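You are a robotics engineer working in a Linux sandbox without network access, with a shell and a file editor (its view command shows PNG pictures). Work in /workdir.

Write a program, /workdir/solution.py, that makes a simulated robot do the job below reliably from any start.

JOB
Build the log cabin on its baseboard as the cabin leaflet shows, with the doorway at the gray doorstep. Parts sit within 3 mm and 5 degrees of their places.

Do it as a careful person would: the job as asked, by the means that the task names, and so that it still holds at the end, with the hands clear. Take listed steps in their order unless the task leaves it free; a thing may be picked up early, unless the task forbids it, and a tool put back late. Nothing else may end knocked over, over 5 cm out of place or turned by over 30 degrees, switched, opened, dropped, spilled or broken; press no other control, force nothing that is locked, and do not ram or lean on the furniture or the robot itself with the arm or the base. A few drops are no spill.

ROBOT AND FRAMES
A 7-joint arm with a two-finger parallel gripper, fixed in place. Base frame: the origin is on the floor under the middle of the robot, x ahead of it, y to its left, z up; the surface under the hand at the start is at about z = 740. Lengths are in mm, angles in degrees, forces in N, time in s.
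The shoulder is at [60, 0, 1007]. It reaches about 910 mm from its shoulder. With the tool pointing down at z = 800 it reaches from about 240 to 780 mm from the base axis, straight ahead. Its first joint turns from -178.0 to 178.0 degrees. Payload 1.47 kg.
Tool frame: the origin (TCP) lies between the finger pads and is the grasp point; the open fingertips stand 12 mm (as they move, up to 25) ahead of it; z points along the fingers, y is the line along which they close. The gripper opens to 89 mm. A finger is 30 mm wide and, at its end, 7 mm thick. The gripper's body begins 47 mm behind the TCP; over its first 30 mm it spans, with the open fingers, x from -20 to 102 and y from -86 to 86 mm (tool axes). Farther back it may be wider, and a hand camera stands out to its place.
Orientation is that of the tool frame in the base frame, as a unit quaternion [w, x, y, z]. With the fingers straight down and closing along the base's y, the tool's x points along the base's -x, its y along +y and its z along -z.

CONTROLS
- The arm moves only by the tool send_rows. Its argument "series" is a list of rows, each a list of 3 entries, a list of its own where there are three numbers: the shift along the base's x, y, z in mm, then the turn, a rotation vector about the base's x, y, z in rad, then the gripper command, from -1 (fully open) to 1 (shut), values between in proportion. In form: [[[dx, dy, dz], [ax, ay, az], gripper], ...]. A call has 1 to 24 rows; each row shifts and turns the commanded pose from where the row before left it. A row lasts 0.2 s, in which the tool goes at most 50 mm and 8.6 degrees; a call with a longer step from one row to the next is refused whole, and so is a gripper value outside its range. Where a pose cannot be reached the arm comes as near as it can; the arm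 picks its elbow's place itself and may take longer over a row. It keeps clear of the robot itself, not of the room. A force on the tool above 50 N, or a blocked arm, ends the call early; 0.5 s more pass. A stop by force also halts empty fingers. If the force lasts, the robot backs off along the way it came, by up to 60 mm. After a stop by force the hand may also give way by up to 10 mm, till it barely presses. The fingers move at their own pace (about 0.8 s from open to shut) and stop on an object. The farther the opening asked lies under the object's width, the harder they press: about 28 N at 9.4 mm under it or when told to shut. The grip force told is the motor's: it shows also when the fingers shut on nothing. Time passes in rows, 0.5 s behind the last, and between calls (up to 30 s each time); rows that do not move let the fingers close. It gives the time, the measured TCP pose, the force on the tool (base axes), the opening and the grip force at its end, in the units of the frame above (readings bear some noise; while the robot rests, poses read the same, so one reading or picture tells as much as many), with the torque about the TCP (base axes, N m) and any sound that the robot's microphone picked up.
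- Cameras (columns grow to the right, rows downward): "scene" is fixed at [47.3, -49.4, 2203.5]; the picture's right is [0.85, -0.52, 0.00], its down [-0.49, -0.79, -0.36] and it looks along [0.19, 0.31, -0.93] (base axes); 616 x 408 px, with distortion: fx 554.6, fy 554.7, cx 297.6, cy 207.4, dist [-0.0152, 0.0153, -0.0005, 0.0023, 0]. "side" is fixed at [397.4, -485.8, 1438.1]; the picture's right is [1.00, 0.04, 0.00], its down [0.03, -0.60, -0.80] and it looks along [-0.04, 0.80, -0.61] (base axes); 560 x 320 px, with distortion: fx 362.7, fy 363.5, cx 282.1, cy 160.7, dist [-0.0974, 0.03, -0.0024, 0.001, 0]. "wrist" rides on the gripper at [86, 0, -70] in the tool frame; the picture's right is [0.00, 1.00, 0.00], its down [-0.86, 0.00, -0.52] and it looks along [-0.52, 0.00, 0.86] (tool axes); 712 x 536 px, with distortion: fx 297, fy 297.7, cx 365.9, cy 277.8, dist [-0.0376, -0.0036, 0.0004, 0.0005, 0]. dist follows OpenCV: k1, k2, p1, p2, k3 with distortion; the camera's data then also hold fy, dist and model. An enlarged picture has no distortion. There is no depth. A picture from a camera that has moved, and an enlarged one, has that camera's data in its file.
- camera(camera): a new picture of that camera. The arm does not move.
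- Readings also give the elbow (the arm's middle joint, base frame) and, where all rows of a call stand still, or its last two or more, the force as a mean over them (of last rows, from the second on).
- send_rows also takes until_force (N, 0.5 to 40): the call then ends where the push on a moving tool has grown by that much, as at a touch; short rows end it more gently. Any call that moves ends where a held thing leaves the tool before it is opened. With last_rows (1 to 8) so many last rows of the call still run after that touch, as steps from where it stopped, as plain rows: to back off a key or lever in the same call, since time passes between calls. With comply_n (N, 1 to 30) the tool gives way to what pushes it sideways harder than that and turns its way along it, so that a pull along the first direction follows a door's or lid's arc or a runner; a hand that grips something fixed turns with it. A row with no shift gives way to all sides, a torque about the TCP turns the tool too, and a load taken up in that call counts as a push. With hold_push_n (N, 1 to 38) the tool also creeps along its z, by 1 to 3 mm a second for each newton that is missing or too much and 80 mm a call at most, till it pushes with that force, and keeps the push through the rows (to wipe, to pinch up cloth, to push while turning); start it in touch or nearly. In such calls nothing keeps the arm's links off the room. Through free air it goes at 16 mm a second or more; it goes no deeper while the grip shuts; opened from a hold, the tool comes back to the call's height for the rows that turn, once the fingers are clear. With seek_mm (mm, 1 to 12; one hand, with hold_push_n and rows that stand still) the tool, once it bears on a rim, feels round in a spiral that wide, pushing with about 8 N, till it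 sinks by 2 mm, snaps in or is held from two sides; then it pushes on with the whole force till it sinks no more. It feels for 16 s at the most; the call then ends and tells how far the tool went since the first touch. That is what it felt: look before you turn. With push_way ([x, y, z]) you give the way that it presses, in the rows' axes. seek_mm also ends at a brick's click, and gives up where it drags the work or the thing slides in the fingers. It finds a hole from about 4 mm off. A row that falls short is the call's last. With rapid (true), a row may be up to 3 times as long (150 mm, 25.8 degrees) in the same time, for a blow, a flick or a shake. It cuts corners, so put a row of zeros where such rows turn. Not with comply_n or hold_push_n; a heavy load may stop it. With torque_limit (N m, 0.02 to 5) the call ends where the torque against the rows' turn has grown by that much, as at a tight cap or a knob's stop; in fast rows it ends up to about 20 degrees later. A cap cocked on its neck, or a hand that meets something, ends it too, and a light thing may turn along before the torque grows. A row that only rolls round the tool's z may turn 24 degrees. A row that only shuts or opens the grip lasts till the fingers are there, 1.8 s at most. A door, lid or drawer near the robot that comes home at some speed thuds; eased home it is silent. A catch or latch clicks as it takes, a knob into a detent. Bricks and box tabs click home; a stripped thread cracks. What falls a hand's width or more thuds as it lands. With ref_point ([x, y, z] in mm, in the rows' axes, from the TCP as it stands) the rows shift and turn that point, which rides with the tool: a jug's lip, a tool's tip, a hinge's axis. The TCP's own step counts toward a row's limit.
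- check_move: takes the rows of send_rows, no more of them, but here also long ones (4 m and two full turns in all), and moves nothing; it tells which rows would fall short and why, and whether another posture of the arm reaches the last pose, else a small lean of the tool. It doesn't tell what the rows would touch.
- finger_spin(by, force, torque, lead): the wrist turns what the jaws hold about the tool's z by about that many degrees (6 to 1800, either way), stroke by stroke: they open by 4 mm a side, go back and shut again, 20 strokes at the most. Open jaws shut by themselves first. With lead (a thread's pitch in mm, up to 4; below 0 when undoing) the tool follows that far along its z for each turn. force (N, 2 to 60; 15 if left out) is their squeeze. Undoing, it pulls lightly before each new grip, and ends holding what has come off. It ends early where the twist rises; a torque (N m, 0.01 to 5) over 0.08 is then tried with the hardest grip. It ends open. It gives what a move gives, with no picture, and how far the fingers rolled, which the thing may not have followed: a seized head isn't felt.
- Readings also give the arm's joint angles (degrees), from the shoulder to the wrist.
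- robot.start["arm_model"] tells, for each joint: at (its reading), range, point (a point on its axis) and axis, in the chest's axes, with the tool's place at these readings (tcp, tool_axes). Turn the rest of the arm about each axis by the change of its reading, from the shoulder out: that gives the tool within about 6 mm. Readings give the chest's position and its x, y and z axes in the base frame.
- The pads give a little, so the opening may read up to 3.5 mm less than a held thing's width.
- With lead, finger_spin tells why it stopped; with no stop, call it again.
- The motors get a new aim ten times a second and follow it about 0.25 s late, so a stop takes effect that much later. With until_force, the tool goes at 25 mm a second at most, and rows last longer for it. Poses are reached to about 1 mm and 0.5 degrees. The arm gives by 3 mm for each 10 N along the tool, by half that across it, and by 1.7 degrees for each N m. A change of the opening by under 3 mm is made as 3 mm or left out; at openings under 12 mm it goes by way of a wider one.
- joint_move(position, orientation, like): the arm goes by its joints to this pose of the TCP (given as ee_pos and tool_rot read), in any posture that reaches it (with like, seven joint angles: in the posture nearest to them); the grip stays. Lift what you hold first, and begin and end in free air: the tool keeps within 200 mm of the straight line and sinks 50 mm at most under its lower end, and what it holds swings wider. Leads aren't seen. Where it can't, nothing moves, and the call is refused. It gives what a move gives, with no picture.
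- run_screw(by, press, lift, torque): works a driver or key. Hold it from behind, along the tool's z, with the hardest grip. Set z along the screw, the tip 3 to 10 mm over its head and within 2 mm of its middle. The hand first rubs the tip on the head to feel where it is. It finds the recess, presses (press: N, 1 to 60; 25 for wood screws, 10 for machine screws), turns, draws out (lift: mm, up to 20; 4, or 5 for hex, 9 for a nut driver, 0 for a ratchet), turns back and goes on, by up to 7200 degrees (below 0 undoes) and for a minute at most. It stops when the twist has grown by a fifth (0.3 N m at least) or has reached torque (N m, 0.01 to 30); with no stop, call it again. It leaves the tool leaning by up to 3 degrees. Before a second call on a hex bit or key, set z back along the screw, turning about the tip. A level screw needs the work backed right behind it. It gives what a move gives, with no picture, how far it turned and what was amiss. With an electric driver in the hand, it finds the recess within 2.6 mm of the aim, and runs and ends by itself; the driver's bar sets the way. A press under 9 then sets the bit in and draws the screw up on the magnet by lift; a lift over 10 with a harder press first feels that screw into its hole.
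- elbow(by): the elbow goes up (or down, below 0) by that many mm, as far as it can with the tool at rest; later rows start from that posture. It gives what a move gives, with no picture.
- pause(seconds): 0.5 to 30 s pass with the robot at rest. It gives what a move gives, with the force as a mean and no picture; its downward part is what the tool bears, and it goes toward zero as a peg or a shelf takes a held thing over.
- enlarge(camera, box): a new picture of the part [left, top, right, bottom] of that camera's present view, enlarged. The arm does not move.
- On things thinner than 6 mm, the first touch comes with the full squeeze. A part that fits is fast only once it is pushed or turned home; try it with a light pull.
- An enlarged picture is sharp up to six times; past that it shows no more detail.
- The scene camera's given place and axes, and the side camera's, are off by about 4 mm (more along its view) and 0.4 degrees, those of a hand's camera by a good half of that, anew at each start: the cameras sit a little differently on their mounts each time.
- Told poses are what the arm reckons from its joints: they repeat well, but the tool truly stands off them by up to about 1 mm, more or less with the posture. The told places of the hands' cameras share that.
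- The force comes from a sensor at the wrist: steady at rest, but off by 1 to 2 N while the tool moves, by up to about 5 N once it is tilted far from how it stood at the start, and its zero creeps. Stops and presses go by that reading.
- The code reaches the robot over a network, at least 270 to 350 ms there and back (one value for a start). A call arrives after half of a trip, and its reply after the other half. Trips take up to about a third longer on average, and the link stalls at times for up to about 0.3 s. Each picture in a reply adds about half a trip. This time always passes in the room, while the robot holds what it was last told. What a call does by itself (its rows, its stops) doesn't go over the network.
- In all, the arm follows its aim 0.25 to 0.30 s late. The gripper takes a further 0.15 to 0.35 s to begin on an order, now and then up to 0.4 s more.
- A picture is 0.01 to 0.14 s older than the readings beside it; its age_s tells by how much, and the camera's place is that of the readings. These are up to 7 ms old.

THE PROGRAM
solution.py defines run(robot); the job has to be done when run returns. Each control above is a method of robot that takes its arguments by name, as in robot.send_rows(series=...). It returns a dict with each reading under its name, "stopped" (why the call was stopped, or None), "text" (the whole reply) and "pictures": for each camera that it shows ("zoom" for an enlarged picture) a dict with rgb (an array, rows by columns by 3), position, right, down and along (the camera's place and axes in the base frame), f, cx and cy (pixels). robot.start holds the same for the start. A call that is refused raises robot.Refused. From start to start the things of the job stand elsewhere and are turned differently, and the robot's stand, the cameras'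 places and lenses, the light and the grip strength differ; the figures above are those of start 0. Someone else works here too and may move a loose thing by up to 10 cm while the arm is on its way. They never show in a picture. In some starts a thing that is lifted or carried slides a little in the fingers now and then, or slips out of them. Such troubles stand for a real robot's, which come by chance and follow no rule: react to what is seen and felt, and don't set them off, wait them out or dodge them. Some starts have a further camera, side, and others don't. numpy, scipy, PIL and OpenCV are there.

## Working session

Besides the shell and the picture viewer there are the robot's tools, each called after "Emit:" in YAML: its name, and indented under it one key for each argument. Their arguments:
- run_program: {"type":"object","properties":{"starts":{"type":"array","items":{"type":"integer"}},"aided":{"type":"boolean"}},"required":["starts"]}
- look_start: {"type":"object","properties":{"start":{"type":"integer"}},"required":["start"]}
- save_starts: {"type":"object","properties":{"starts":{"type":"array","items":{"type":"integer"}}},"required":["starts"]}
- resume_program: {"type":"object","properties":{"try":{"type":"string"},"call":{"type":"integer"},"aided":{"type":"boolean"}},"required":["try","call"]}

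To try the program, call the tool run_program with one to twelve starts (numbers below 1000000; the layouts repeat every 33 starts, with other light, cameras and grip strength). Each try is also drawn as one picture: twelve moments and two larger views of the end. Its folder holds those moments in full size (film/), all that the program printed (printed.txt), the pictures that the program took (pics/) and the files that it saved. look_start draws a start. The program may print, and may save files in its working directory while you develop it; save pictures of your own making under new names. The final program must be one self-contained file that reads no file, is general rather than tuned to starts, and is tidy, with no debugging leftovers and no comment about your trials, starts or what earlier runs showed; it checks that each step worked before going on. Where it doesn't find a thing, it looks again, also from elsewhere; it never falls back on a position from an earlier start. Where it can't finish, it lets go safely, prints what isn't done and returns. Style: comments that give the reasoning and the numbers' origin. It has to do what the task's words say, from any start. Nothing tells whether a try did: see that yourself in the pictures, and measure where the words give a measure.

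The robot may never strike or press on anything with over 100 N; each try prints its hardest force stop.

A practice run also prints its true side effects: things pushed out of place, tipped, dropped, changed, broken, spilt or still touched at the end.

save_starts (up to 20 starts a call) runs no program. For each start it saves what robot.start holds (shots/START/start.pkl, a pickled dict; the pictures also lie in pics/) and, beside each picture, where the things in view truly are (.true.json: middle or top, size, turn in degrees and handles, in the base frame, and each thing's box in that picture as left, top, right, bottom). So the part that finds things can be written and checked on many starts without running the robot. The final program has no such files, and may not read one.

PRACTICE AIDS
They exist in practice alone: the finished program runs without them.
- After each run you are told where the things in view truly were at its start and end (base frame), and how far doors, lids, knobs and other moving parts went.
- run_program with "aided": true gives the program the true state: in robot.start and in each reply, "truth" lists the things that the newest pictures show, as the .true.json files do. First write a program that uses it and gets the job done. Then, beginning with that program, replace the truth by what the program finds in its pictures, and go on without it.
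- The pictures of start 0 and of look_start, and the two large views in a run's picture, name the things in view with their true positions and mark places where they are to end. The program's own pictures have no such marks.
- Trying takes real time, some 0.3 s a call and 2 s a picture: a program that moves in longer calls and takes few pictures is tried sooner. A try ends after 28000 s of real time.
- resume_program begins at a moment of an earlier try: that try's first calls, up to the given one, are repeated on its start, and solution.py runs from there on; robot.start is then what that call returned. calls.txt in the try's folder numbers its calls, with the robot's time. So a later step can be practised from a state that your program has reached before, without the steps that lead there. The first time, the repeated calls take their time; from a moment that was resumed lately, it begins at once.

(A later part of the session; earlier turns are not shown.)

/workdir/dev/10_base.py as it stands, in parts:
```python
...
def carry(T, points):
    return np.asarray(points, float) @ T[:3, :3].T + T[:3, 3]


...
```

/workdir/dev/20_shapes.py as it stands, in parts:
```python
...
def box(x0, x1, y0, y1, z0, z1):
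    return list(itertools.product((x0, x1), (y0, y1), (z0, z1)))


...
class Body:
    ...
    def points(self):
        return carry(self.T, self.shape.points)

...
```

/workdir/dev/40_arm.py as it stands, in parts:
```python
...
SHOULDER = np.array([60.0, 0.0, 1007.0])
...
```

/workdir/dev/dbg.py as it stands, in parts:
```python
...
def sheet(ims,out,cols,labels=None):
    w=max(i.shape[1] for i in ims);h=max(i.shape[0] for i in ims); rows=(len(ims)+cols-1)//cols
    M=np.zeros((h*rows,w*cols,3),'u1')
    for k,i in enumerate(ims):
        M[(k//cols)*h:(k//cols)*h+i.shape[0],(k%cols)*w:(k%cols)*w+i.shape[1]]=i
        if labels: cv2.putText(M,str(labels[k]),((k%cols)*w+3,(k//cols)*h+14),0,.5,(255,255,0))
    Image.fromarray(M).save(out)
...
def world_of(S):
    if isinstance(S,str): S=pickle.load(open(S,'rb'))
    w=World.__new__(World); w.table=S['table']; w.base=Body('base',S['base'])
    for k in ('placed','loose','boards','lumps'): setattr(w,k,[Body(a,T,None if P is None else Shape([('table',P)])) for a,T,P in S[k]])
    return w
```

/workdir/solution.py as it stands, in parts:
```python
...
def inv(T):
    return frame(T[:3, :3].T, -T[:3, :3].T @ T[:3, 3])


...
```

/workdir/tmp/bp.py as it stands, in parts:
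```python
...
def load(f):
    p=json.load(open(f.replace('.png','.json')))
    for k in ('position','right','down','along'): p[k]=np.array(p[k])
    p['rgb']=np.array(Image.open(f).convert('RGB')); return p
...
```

```bash
cd /workdir; cat dev/60_plan.py dev/70_build.py
```

```text
# ---------------------------------------------------------------- seats and grips

HOVER = 50.0                       # the hand comes to a part, and leaves it, straight over this way
SLAT_GAP = 2.0
TIPPING_OPEN = 40
HALF_TURNS = [np.eye(4), turn(x=180), turn(z=180), turn(y=180)]
TWINS = {"long": HALF_TURNS, "end": HALF_TURNS, "slat": HALF_TURNS,   # turns that leave a part alike
         "door": HALF_TURNS[:2], "gable": HALF_TURNS[::2]}


class Seat:
    """A part's place in the cabin, as a pose in the baseboard's frame."""

    def __init__(self, name, kind, T):
        self.name, self.kind, self.T = name, kind, T
        self.entries = [T]         # the poses in which the part may be let go
        if kind == "slat":
            # Square to the back slope the hand would be out of reach, and its lower finger would
            # land on the slat below. So a slat is set on its upper edge, less steep than the roof.
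            edge = shift(y=SLAT_W / 2, z=-SLAT_H / 2)
            self.entries = [T @ shift(y=SLAT_GAP) @ edge @ turn(x=-less) @ inv(edge)
                            for less in (9, 13, 17, 21)]


def leaflet_seats():
    """The cabin leaflet's steps 2 to 10. Each course lies half a log over the one before."""
    seats = []
    for course in range(1, 8):
        z = course * LOG_H / 2
        sides = (("left", -1), ("right", 1))
        if course % 2:
            kind = "end" if course < 7 else "gable"
            parts = [(side, kind, shift(s * BAY_X, 0, z) @ turn(z=90)) for side, s in sides]
        else:
            parts = [("back", "long", shift(0, BAY_Y, z))]
            parts += [("front", "long", shift(0, -BAY_Y, z))] if course == 6 else [
                (side, "door", shift(s * (BAY_X - 18.5), -BAY_Y, z) @ turn(z=90 - s * 90))
                for side, s in sides]
        seats += [Seat(f"{side} {kind} of course {course}", kind, T) for side, kind, T in parts]
    eave = shift(0, -EAVE_X, 3 * LOG_H + EAVE_Z) @ turn(x=SLOPE)
    return seats + [Seat(f"{row} {side} slat", "slat",
                         turn(z=yaw) @ eave @ shift(y=(k + 0.5) * SLAT_W, z=SLAT_H / 2))
                    for k, row in enumerate(("lower", "upper"))
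                    for side, yaw in (("back", 180), ("front", 0))]


class Grip:
    """A way to take a part across its section: the tool's pose and the opening to come with."""

    def __init__(self, body, T, hold, width, opening):
        self.body, self.T, self.width, self.opening = body, T, width, opening
        self.hold = hold           # the part's pose in the tool frame


def grips(body, for_seating):
    """The reachable grips on a part, best first.

    For seating, the pads lie flat on the part, and its end (a doorway log's notched one) lies
    45 to 97 mm ahead, where the camera measures it well.
    """
    half = body.size[0] / 2
    best = {"door": -13.0}.get(body.kind, max(0.0, half - 88))
    stations = [best + s * gap for gap in (0, 5, 10, 18, 30, 45, 62, 80) for s in (-1, 1)][1:]
    rises = {"slat": (1.2,), "gable": (13.0, 22.0)}.get(body.kind, (2.5, 6.0, 10.5))
    if not body.upright:
        rises = (2.5, 6.0)
        if body.kind == "gable":
            stations = (0, -7, 7, -half - 1, half + 1)         # foot to apex, or foot to lip
    pitches = (0, -10, 10, -20, 20) if for_seating else (0, -15, 15, -30, 30, -45, 45)
    rolls = (0,) if for_seating else (0, -10, 10, -20, 20)
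    options = itertools.product((0, 180), stations, rises, pitches, rolls, (12.0, 6.0))

    def cost(option):
        flip, along, rise, pitch, roll, spare = option
        return (abs(along - best) / 20 + rises.index(rise) + abs(pitch) / 15 + abs(roll) / 5
                + 1.5 * (spare < 12) + wrists[flip] / 200)

    frames = {flip: body.resting @ turn(z=flip) for flip in (0, 180)}
    wrists = {flip: abs(wrap(heading((body.T @ F)[:3, 0]) - bearing(body.middle)))
              for flip, F in frames.items()}
    sections = {}
    for flip, along, rise, pitch, roll, spare in sorted(options, key=cost):
        if abs(along) > half + 1 or for_seating and (
                not 45 <= half - along <= 97 or body.kind == "door" and flip):
            continue
        if (flip, along) not in sections:
            points = carry(inv(frames[flip]), body.shape.at)
            across = points[abs(points[:, 0] - along) < 15, 1]
            sections[flip, along] = across.min(), across.max(), points[:, 2].min()
        low, high, under = sections[flip, along]
        # `rise` is the height of the fingertips' lowest corner over the part's underside.
        height = under + rise + 15 * abs(math.sin(math.radians(pitch))) \
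            + (high - low) / 2 * abs(math.sin(math.radians(roll)))
        tips = frames[flip] @ shift(along, (low + high) / 2, height)
        hand = turn(y=pitch) @ turn(x=180) @ shift(z=-tip_ahead(high - low))
        T = body.T @ tips @ turn(x=roll) @ hand
        if max(strain(T), strain(T @ shift(z=-HOVER))) < 0.95:
            # Rolled pads may or may not turn the part with them, so half of the roll is assumed.
            yield Grip(body, T, inv(tips @ turn(x=roll / 2) @ hand), high - low,
                       high - low + spare + 0.4 * abs(roll))


def is_free(world, grip):
    """Do the hand, on its way in and as it shuts, and the part, on its way out, stay clear?"""
    body = grip.body
    way = [grip.T @ shift(z=-back) for back in (0, 12, 28, HOVER)]
    return (all(world.clearance(carry(T, hand_points(round(grip.opening))), (), 2) >= 1.3 for T in way)
            and world.clearance(carry(grip.T, hand_points(round(grip.width))), [body], 2) >= 1.3
            and all(world.clearance(carry(T @ inv(grip.T) @ body.T, body.shape.at[::4]), [body], 2) > 0
                    for T in way[1:]))


def seating(world, seat, hold, width):
    """The pose, in the baseboard's frame, in which a part so held can be let go; or None."""
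    for entry in seat.entries:
        poses = [entry @ twin for twin in TWINS[seat.kind]]
        tools = [(world.base.T @ pose @ inv(hold), pose) for pose in poses]
        for T, pose in sorted(tools, key=lambda pair: strain(pair[0])):
            if T[2, 2] < -0.7 and max(strain(T), strain(shift(z=25) @ T)) < 0.92 and all(
                    world.clearance(carry(T @ shift(z=-back), hand_points(round(width + 8))), (), 2)
                    > 0.4 for back in (0, 10, 25)):
                return pose
    return None


def free_spots(world, body):
    """Poses in which the part would lie as it does now, but level, clear of all and easy to reach."""
    under = carry(inv(body.resting), body.shape.points)[:, 2].min()
    spots = carry(world.table, [(u, v, 0) for u in range(-560, 561, 20)
                                for v in range(60 - int(TABLE[1] / 2), 61, 20)])
    for spot in sorted(spots, key=lambda p: abs(radius(p) - 480) + math.dist(p, body.middle) / 4):
        for swing in (0, 180, 90, -90):
            T = (shift(*spot[:2], world.ground(spot[None])[0] - under)
                 @ turn(z=heading(world.table[:3, 0]) + swing) @ inv(body.resting))
            points = carry(T, body.shape.at[::4])
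            if np.ptp(world.ground(points)) == 0 and world.has_room(points, 22.0, body):
                yield T


def tipping(world, body):
    """Tool poses that lift a lying part's overhanging side until it stands up; or None.

    The hand leans out from the ledge. Its lower pad takes the part's lower corner and
    follows it round the far one, past the balance (61 degrees for a log, 69 for a gable).
    """
    lying = body.T @ body.resting
    fillet, past = (0.0, 5.0) if body.kind == "gable" else (LOG_ROUND, 3.0)
    for flip, hand, lean in itertools.product((0, 180), (0, 180), (45, 36)):
        F = lying @ turn(z=flip)                               # the part tips toward this frame's y
        points = carry(inv(F), body.points)
        low, high = points.min(0), points.max(0)
        if lying[2, 2] < 0.999 or body.kind == "gable" and (inv(F) @ body.T)[1, 2] > 0:
            continue
        pivot = F @ shift(0, high[1] - fillet, low[2] + fillet)
        way = []
        for angle in range(0, 81, 4):
            # The far corner rolls on the ground. Once the part is steeper than
            # the pad, the pad's tip pushes its underside.
            rolled = pivot @ shift(y=fillet * math.radians(angle))
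            corner = carry(turn(x=-angle), [0, low[1] - high[1] + 2 * fillet, 0])
            tip = corner + carry(turn(x=-max(angle, 90 - lean)), [0, past, -fillet])
            way.append(rolled @ shift(*tip) @ turn(x=lean)
                       @ shift(0, TIPPING_OPEN / 2, tip_ahead(TIPPING_OPEN)) @ upright_hand(hand))
        # The pad starts 2.5 mm short of the corner.
        way.insert(0, shift(*-2.5 * (F @ turn(x=lean))[:3, 1]) @ way[0])
        checks = way[::4] + [T @ shift(z=-back) for T in (way[0], way[-1]) for back in (20, HOVER)]
        standing = carry(pivot @ shift(y=fillet * math.pi / 2) @ turn(x=-90) @ inv(pivot) @ body.T,
                         body.shape.at[::4])
        if (all(strain(T) < 0.9 for T in checks)
                and all(world.clearance(carry(T, hand_points(TIPPING_OPEN)), [body], 2) > 0.8
                        for T in checks)
                and abs(np.median(world.ground(standing)) - standing[:, 2].min()) < 1.5
                and world.has_room(standing, 8.0, body)):
            return way
    return None


def ledge_spots(world, body):
    """Poses along the boards' edges in which the lying part could be tipped upright."""
    lying = Body(body.kind, inv(body.resting))
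    low, high = lying.points.min(0), lying.points.max(0)
    # A good third of the way to its weight's middle stays on the board.
    overhang = 22.0 if body.kind == "gable" else 5.5
    spots = []
    for board, yaw, flip in itertools.product(world.boards, (0, 90, 180, 270), (0, 180)):
        half = abs(carry(turn(z=yaw), board.shape.high))
        edge = board.T @ turn(z=yaw) @ shift(0, -half[1], BOARD_H)     # its y leads onto the board
        pose = turn(z=flip) @ lying.T
        near = carry(pose, body.shape.points)[:, 1].min()
        reach = half[0] - 0.3 * (high - low)[0]
        spots += [edge @ shift(along, -overhang - near, -low[2]) @ pose
                  for along in np.arange(-reach, reach, 15.0)]
    for T in sorted(spots, key=lambda T: abs(radius(T[:3, 3]) - 480)):
        trial = Body(body.kind, T)
        if world.has_room(carry(T, body.shape.at[::4]), 10.0, body) and tipping(world, trial):
            yield T


# ---------------------------------------------------------------- handling the parts

class Builder(Scout):
    """Takes the parts and sets them into the cabin."""

    def pick(self, grip):
        body, arm = grip.body, self.arm
        arm.grip(grip.opening)
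        self.travel(grip.T @ shift(z=-HOVER))
        # A last look, as someone may have moved the part while the arm was on its way.
        seen = body.T
        fit_along(body, [self.shot(surroundings(body, 30))], SLIDING,
                  self.world.cabin + self.world.loose, shift(*body.middle))
        if body.match < 0.3 or abs(body.points - carry(seen, body.shape.points)).max() > 5:
            raise Trouble(f"the {body.kind} isn't where it was seen")
        T = body.T @ inv(seen) @ grip.T
        self.go(T @ shift(z=-28))
        self.go(T, step=4.0, until_force=5)
        arm.grip(0.0)
        # The pads give, so that the opening reads up to 3.5 mm less than the width.
        if not grip.width - 4.5 < arm.opening < grip.opening - 3.5:
            raise Trouble(f"the fingers shut to {arm.opening:.0f} mm on the {body.kind}")
        self.world.loose.remove(body)
        self.held, self.hold, self.width, body.aloft = body, grip.hold, arm.opening, True
        self.go(T @ shift(z=-10), T @ shift(z=-HOVER), step=15.0)
        self.check_hold()

    def check_hold(self):
        if self.arm.opening < self.width - 4:
            raise Trouble(f"the {self.held.kind} slipped out")

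    def let_go(self, spare=8.0):
        """Opens the fingers a little. The part counts as loose where the hand had it."""
        body, self.held = self.held, None
        body.T, body.aloft = self.arm.pose @ self.hold, False
        self.world.loose.append(body)
        self.arm.grip(self.width + spare + 1)
        return body

    def withdraw(self):
        T = self.arm.aim
        self.go(T @ shift(z=-8), step=8.0)
        self.go(T @ shift(z=-HOVER))

    def put(self, poses):
        """Sets the held part down in the first of the poses that suits the hand."""
        for pose in poses:
            T = pose @ inv(self.hold)
            way = [T @ shift(z=-back) for back in (0, 20, HOVER)]
            hand = hand_points(round(self.width + 9))
            if all(strain(P) < 0.8 and self.world.clearance(carry(P, hand), (), 2) > 1.3 for P in way):
                break
        else:
            raise Trouble(f"there is no room to set the {self.held.kind} down")
        self.travel(shift(z=40) @ T)
        self.check_hold()
        self.go(shift(z=10) @ T)
        self.arm.move(shift(z=-6) @ T, step=1.5, until_force=4)
        body = self.let_go()
        self.withdraw()
        return body

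    def find_cabin(self, views):
        """Measures where the cabin stands. Its height is known by touch."""
        world = self.world
        fit(world.cabin, views, [3, 3, 0.01, 0.01, 0.01, 0.7], world.loose + [self.held] * bool(self.held),
            (4, 2, 1.2))
        if world.base.match < 0.25:
            raise Trouble("the baseboard isn't where it was seen")

    def line_up(self, pose):
        """Measures the held part and the cabin in one picture; gives the tool's pose for seating.

        The picture is taken beside the wall, so that the part stands out against other colours.
        """
        world, body = self.world, self.held
        T = world.base.T @ pose @ inv(self.hold)
        side = unit((world.base.T @ pose)[:3, 1] * [1, 1, 0])
        side *= np.sign(side @ (T[:3, 3] - world.base.T[:3, 3]))
        self.travel(eased(shift(*38 * side + 70 * UP) @ T))
        self.check_hold()
        view = self.shot(carry(self.arm.aim, box(-20, 130, -85, 85, 80, 80)))
        body.T = view.tool @ self.hold
        self.find_cabin([view])
        # The pads leave the part free only to slide and swivel between them.
        fit_along(body, [view], [5, 0.5, 1.0, 0.2, 1.5, 0.3], world.cabin, view.tool @ shift(z=15))
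        self.hold = inv(view.tool) @ body.T
        if body.match < 0.25:
            raise Trouble(f"the {body.kind} isn't to be seen in the fingers")
        return world.base.T @ pose @ inv(self.hold)

    def seat(self, seat, pose):
        """Lowers the held part into its seat, and lets go once it has sunk all the way."""
        for _ in range(3):
            T = self.line_up(pose)
            up = (self.world.base.T @ pose)[:3, 2]
            up *= np.sign(up[2])
            self.go(shift(*26 * up) @ T, shift(*13 * up) @ T, step=25.0)
            self.check_hold()
            touched = self.arm.move(shift(*-4 * up) @ T, step=1.2, until_force=4)
            self.height = (self.arm.pose - T)[:3, 3] @ up
            # A log whose notch has missed stays 4.9 mm high.
            if touched and self.height < 2.6:
                break
            self.go(shift(*26 * up) @ T, step=10.0)
        else:
            raise Trouble(f"the {seat.name} doesn't go in")
        self.check_hold()
        body = self.let_go()
        self.withdraw()
        return body

    def misfit(self, body, seat):
        """Looks at a part in the cabin, and gives how far its corners are from where they belong."""
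        views = self.look_across(body)
        self.find_cabin(views)
        place = self.world.base.T @ seat.T
        body.T = min((place @ twin for twin in TWINS[seat.kind]),
                     key=lambda T: np.linalg.norm(T - body.T))
        wanted = body.points
        fit([body], views, [3, 3, 3, 0.3, 2, 2], self.world.cabin, (5, 2.5, 1.2))
        return np.linalg.norm(body.points - wanted, axis=1).max()

    def fetch(self, seat):
        """Takes a part for the seat in a grip in which it can be seated; gives its pose there."""
        world = self.world
        for _ in range(8):
            parts = [body for body in world.loose if body.kind == seat.kind]
            if not parts:
                raise Trouble(f"no {seat.kind} is to be seen")
            body = self.examine(min(parts, key=lambda part: (not part.upright, radius(part.middle))))
            if body is None:
                continue
            for grip in grips(body, for_seating=True) if body.upright else ():
                pose = seating(world, seat, grip.hold, grip.width) if is_free(world, grip) else None
                if pose is not None:
                    self.pick(grip)
                    return pose
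            grip = next((grip for grip in grips(body, for_seating=False) if is_free(world, grip)), None)
            if grip is None:
                raise Trouble(f"the {body.kind} can't be gripped")
            self.pick(grip)
            self.put(free_spots(world, body))
        raise Trouble(f"no {seat.kind} could be taken")

    def build(self, seats):
        self.map_table()
        while seats:
            seat = seats[0]
            try:
                body = self.seat(seat, self.fetch(seat))
            except Trouble as trouble:
                say('TROUBLE', trouble)
                if self.held or 'where it was seen' not in str(trouble):
                    raise
                continue
            off = self.misfit(body, seat)
            self.world.loose.remove(body)
            body.T = self.world.base.T @ seat.T
            self.world.placed.append(body)
            seats.pop(0)


def surroundings(body, spare):
    low, high = body.shape.low - spare, body.shape.high + spare
    return carry(body.T, box(low[0], high[0], low[1], high[1], low[2], high[2]))


def run(robot):
    seats = leaflet_seats()
    Builder(robot).build(seats)
```

```bash
cd /workdir; cat dev/zz_debug.py dev/mk.sh dev/res.sh dev/load.py dev/dbg.py; cat tmp/lg.sh tmp/t14.py tmp/mkworld.py
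```

```text
# ======================= DEV ONLY
import pickle, time, traceback
np.set_printoptions(precision=1,suppress=True,linewidth=200)
LOG=open('log.txt','w')
def say(*a):
    print(*a,file=LOG,flush=True)
def desc(b):
    T=b.T; return '%s %s yaw %.1f pitch %.1f roll %.1f m %.2f'%(b.kind,b.middle.round(1),heading(T[:3,0]),math.degrees(math.asin(np.clip(T[2,0],-1,1))),math.degrees(math.atan2(T[2,1],T[2,2])),b.match)
def overlay(view,bodies,others=(),s=1.0,gam=0.7):
    im=cv2.resize((255*(view.rgb.clip(0,255)/255)**gam).astype('u1'),None,fx=s,fy=s,interpolation=cv2.INTER_CUBIC)
    for b in bodies:
        e=Edges(b,view,list(bodies)+list(others),1.5)
        if not e.count: continue
        g,w=e.pull(np.zeros(e.count),0.4)
        for u,ww,su in zip(view.project(e.at)[0],w,e.sure):
            c=((0,255,0) if su else (0,255,255)) if ww>.4 else ((255,0,0) if su else (255,0,255))
            cv2.circle(im,tuple(int(x) for x in ((u+.5)*s-.5)*16),16,c,-1,cv2.LINE_AA,4)
    return im
class Counting:
    def __init__(s,r): s.r=r; s.n=0; s.start=r.start; s.Refused=r.Refused; s.last=r.start; s.pics={}
    def __getattr__(s,k):
        f=getattr(s.r,k)
        def g(**kw):
            s.n+=1; out=f(**kw); s.last=out
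            if out.get('stopped') and 'as much as was asked' not in out['stopped']: say('   !',s.n,k,out['stopped'],out.get('contact_force'))
            if 'sound' in out and out['sound']: say('   sound',s.n,out['sound'])
            return out
        return g
def wrap_method(cls,name,after):
    f=getattr(cls,name)
    def g(self,*a,**k):
        r=f(self,*a,**k); after(self,r,*a,**k); return r
    setattr(cls,name,g)
def state(self):
    w=self.world; pk=lambda L:[(b.kind,b.T,b.shape.points if b.kind=='lump' else None) for b in L]
    return dict(n=self.robot.n,mount=self.mount,cast=self.cast,bias=self.arm.bias,aim=self.arm.aim,asked=self.arm.asked,table=w.table,base=w.base.T,
        placed=pk(w.placed),loose=pk(w.loose),boards=pk(w.boards),lumps=pk(w.lumps),lens=(self.lens.f,self.lens.centre))
def world_of(S):
    w=World.__new__(World); w.table=S['table']; w.base=Body('base',S['base'])
    for k in ('placed','loose','boards','lumps'): setattr(w,k,[Body(a,T,None if P is None else Shape([('table',P)])) for a,T,P in S[k]])
    return w
def revive(robot,S):
    self=Builder.__new__(Builder); robot.n=S['n']; self.robot=robot
    a=self.arm=Arm.__new__(Arm); a.robot=robot; a.readings=robot.start; a.bias=S['bias']; a.aim=S['aim']; a.asked=S['asked']
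    self.lens=View.__new__(View); self.lens.f,self.lens.centre=S['lens']
    self.mount,self.cast,self.world,self.held,self.hold=S['mount'],S['cast'],world_of(S),None,None
    self.map_table=lambda:None
    return self
RESUME=None; TEST=None
def a_shot(self,v,*a): v.n=self.robot.n; self.views=getattr(self,'views',[])[-3:]+[v]
wrap_method(Scout,'shot',a_shot)
def a_map(self,r):
    w=self.world; say(self.robot.n,'map',desc(w.base),'mount',twist(self.mount).round(2).tolist(),'tz %.1f'%w.table[2,3],'boards',len(w.boards),'lumps',len(w.lumps),{k:sum(b.kind==k for b in w.loose) for k in TWINS})
wrap_method(Scout,'map_table',a_map)
wrap_method(Scout,'examine',lambda s,r,b:say(s.robot.n,' examine',desc(r) if r else 'GONE '+desc(b)))
wrap_method(Builder,'pick',lambda s,r,g:say(s.robot.n,' pick',desc(g.body),'hold',twist(g.hold@turn(x=180))[:3],'lean %.0f'%angle_between(g.T[:3,2],-UP),'open %.1f -> %.1f'%(g.opening,s.arm.opening)))
wrap_method(Builder,'put',lambda s,r,p:say(s.robot.n,' put',desc(r)))
_line_up=Builder.line_up
def line_up(self,*a):
    h,b=self.hold,self.world.base.T
    try: return _line_up(self,*a)
    finally:
        if self.held:
            say(self.robot.n,' line_up dhold',twist(shift(z=-15)@self.hold@inv(h)@shift(z=15)).round(2).tolist(),'m %.2f'%self.held.match,'dbase',twist(inv(b)@self.world.base.T)[[0,1,5]].round(2).tolist(),'m %.2f'%self.world.base.match)
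            v=self.views[-1]; self.held.T=v.tool@self.hold
            cv2.imwrite('o%04d.jpg'%v.n,overlay(v,self.world.cabin+[self.held])[...,::-1])
Builder.line_up=line_up
wrap_method(Builder,'seat',lambda s,r,seat,p:say(s.robot.n,' seated h %.1f'%s.height))
def a_mis(s,r,b,seat):
    d=twist(inv(s.world.base.T@seat.T)@min((b.T@t for t in TWINS[b.kind]),key=lambda T:np.linalg.norm(T-s.world.base.T@seat.T)))
    say(s.robot.n,'==',seat.name,'off %.1f'%r,d,'m %.2f'%b.match,'t %.0f'%s.arm.readings['clock'])
    for v in s.views[-2:]: cv2.imwrite('o%04d.jpg'%v.n,overlay(v,[b],s.world.cabin)[...,::-1])
wrap_method(Builder,'misfit',a_mis)
_fetch=Builder.fetch
def fetch(self,seat):
    pickle.dump(state(self),open('s%04d.pkl'%self.robot.n,'wb')); say(self.robot.n,'fetch',seat.name)
    return _fetch(self,seat)
Builder.fetch=fetch
_run=run
def run(robot):
    try:
        if RESUME:
            import base64; b=revive(Counting(robot),pickle.loads(base64.b64decode(RESUME)))
            if TEST: TEST(b)
            else: b.build(leaflet_seats()[len(b.world.placed):])
        else: _run(Counting(robot))
    except Exception: say(traceback.format_exc()); print(traceback.format_exc()[-600:])
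#!/bin/bash
# usage: mk.sh [extra files] -> solution.py
cd /workdir && cat dev/[0-9][0-9]_*.py "$@" > solution.py
#!/bin/bash
# usage: res.sh runs/NNN_startS call [extra files] -> solution.py that resumes from the saved state
cd /workdir; f=$(printf "%s/s%04d.pkl" $1 $2); shift; shift
echo "RESUME='$(base64 -w0 $f)'" > tmp/resume.py; dev/mk.sh dev/zz_debug.py tmp/resume.py "$@"
import glob as _g
for _f in sorted(_g.glob('/workdir/dev/[0-9][0-9]_*.py'))+['/workdir/dev/dbg.py']: exec(compile(open(_f).read(),_f,'exec'))
import glob, json, os, pickle, time
from PIL import Image
np.set_printoptions(precision=2,suppress=True,linewidth=200)
def loadpic(f):
    p=json.load(open(f.replace('.png','.json')))
    p['rgb']=np.array(Image.open(f).convert('RGB')); return p
def overlay(view,bodies,others=(),s=1.5,gam=0.7):
    im=cv2.resize((255*(view.rgb.clip(0,255)/255)**gam).astype('u1'),None,fx=s,fy=s,interpolation=cv2.INTER_CUBIC)
    for b in bodies:
        e=Edges(b,view,list(bodies)+list(others),1.5)
        if not e.count: continue
        g,w=e.pull(np.zeros(e.count),0.4)
        for u,ww,su in zip(view.project(e.at)[0],w,e.sure):
            c=((0,255,0) if su else (0,255,255)) if ww>.4 else ((255,0,0) if su else (255,0,255))
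            cv2.circle(im,tuple(int(x) for x in ((u+.5)*s-.5)*16),16,c,-1,cv2.LINE_AA,4)
    return im
def sheet(ims,out,cols,labels=None):
    w=max(i.shape[1] for i in ims);h=max(i.shape[0] for i in ims); rows=(len(ims)+cols-1)//cols
    M=np.zeros((h*rows,w*cols,3),'u1')
    for k,i in enumerate(ims):
        M[(k//cols)*h:(k//cols)*h+i.shape[0],(k%cols)*w:(k%cols)*w+i.shape[1]]=i
        if labels: cv2.putText(M,str(labels[k]),((k%cols)*w+3,(k//cols)*h+14),0,.5,(255,255,0))
    Image.fromarray(M).save(out)
def desc(b):
    T=b.T; return '%s %s yaw %.1f pitch %.1f roll %.1f m %.2f'%(b.kind,b.middle.round(1),heading(T[:3,0]),math.degrees(math.asin(T[2,0])),math.degrees(math.atan2(T[2,1],T[2,2])),b.match)
def world_of(S):
    if isinstance(S,str): S=pickle.load(open(S,'rb'))
    w=World.__new__(World); w.table=S['table']; w.base=Body('base',S['base'])
    for k in ('placed','loose','boards','lumps'): setattr(w,k,[Body(a,T,None if P is None else Shape([('table',P)])) for a,T,P in S[k]])
    return w
#!/bin/bash
# lg.sh run-prefix [pattern]
for d in /workdir/runs/$1*; do echo "## $d"; grep -v "^ *File\|^    \|^Traceback" $d/log.txt | grep -E "${2:-.}" | cut -c1-${3:-170}; done
exec(open('/workdir/dev/load.py').read())
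import sys
for f in sys.argv[1:]:
    w=world_of(f); print('##',f)
    for seat in leaflet_seats():
        t0=time.time(); parts=[b for b in w.loose if b.kind==seat.kind]
        if not parts: print('none',seat.name); continue
        b=min(parts,key=lambda p:(not p.upright,radius(p.middle)))
        d=b.upright and next((g for g in grips(b,True) if is_free(w,g) and seating(w,seat,g.hold,g.width) is not None),None)
        g=d or next((g for g in grips(b,False) if is_free(w,g)),None)
        w.loose.remove(b); msg=''
        if not b.upright:
            L=[carry(inv(w.table),T[:3,3])[:2].round() for T in ledge_spots(w,b)]
            msg='ledges %d %s'%(len(L),L[:1])
        if not d: print(seat.name,desc(b),'r %.0f'%radius(b.middle),'grip',g and ('lean %.0f open %.0f'%(angle_between(g.T[:3,2],-UP),g.opening)),msg,'t %.1f'%(time.time()-t0))
        w.placed.append(Body(b.kind,w.base.T@seat.T))
exec(open('/workdir/dev/load.py').read())
for s in (1,2,22,25,28,31):
    log=pickle.load(open(glob.glob(f'runs/011_start{s}/log.pkl')[-1],'rb'))
    V=[View(p,89) for t,p in log['views']]; cast=colour_cast(V)
    for v in V: v.cast=cast
    table=find_table(V); base=find_base(V,table); base.T[2,3]=log['touch'][1][2,3]-tip_ahead(0)
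    mount=fit([base],V,[4,4,.2,.1,.1,1],reach=(4,2,1.5),mount_slack=[3,3,3,.4,.4,.4])
    w=World(V,table,base); w.discover(V)
    pk=lambda L:[(b.kind,b.T,b.shape.points if b.kind=='lump' else None) for b in L]
    pickle.dump(dict(table=w.table,base=w.base.T,placed=[],loose=pk(w.loose),boards=pk(w.boards),lumps=pk(w.lumps)),open(f'tmp/w{s}.pkl','wb'))
    print(s,{k:sum(b.kind==k for b in w.loose) for k in TWINS})
```

View /workdir/start0/pics/000_scene.png

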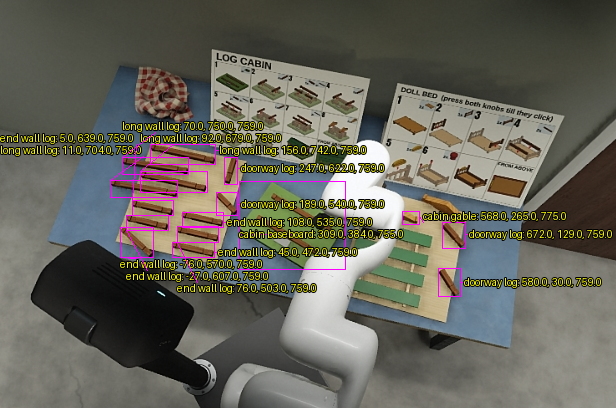

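```bash
cd /workdir; ls runs/016_start0/*.pkl; tail -25 runs/016_start0/log.txt | cut -c1-200; tail -3 runs/016_start0/calls.txt
```

```text
runs/016_start0/s0057.pkl
runs/016_start0/s0086.pkl
runs/016_start0/s0114.pkl
runs/016_start0/s0144.pkl
runs/016_start0/s0176.pkl
runs/016_start0/s0206.pkl
runs/016_start0/s0235.pkl
runs/016_start0/s0263.pkl
runs/016_start0/s0291.pkl
runs/016_start0/s0321.pkl
runs/016_start0/s0357.pkl
runs/016_start0/s0386.pkl
runs/016_start0/s0414.pkl
runs/016_start0/s0449.pkl
466  line_up dhold [0.0, -0.0, 0.0, 0.0, 0.0, 0.0] m 0.57 dbase [-0.47, -0.01, -0.76] m 0.05
TROUBLE the baseboard isn't where it was seen
Traceback (most recent call last):
  File "solution.py", line 1554, in run
    else: _run(Counting(robot))
          ~~~~^^^^^^^^^^^^^^^^^
  File "solution.py", line 1466, in run
    Builder(robot).build(seats)
    ~~~~~~~~~~~~~~~~~~~~^^^^^^^
  File "solution.py", line 1446, in build
    body = self.seat(seat, self.fetch(seat))
  File "solution.py", line 1500, in g
    r=f(self,*a,**k); after(self,r,*a,**k); return r
  File "solution.py", line 1390, in seat
    T = self.line_up(pose)
  File "solution.py", line 1529, in line_up
    try: return _line_up(self,*a)
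                ~~~~~~~~^^^^^^^^^
  File "solution.py", line 1379, in line_up
    self.find_cabin([view])
    ~~~~~~~~~~~~~~~^^^^^^^^
  File "solution.py", line 1364, in find_cabin
    raise Trouble("the baseboard isn't where it was seen")
<run_path>.Trouble: the baseboard isn't where it was seen

464 838.1 s send_rows
465 839.6 s pause
466 840.0 s enlarge
```

```bash
cd /workdir; cat > tmp/t15.py <<'E'
exec(open('/workdir/dev/load.py').read())
import sys
def draw(w,extra=()):
    s=0.8; im=np.full((int(680*s),int(1320*s),3),255,'u1'); B=inv(w.table)
    def px(P): 
        q=carry(B,P); return np.c_[(q[:,0]+660)*s,(340-q[:,1])*s].round().astype(np.int32)
    cv2.polylines(im,[cv2.convexHull(px(carry(w.table,box(-640,640,-298,298,0,0))))],True,(0,0,255))
    for b in w.lumps: cv2.fillConvexPoly(im,cv2.convexHull(px(b.points[b.points[:,2]<w.table[2,3]+5])),(200,200,200))
    for b in w.things+list(extra):
        c={'board':(230,210,160),'base':(120,200,90),'slat':(0,120,80),'gable':(230,140,0)}.get(b.kind,(130,70,30) if b.upright else (255,0,0))
        cv2.fillConvexPoly(im,cv2.convexHull(px(b.points)),c)
    cv2.circle(im,tuple(int(v) for v in px(SHOULDER[None])[0]),int(720*s),(0,0,0))
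    return im
if __name__=='__main__': sheet([cv2.resize(draw(world_of(f)),None,fx=.7,fy=.7,interpolation=cv2.INTER_AREA) for f in sys.argv[1:]],'tmp/a.png',2)
E
python3 tmp/t15.py tmp/w{1,2,22,25,28,31}.pkl
```

```text
(no output)
```

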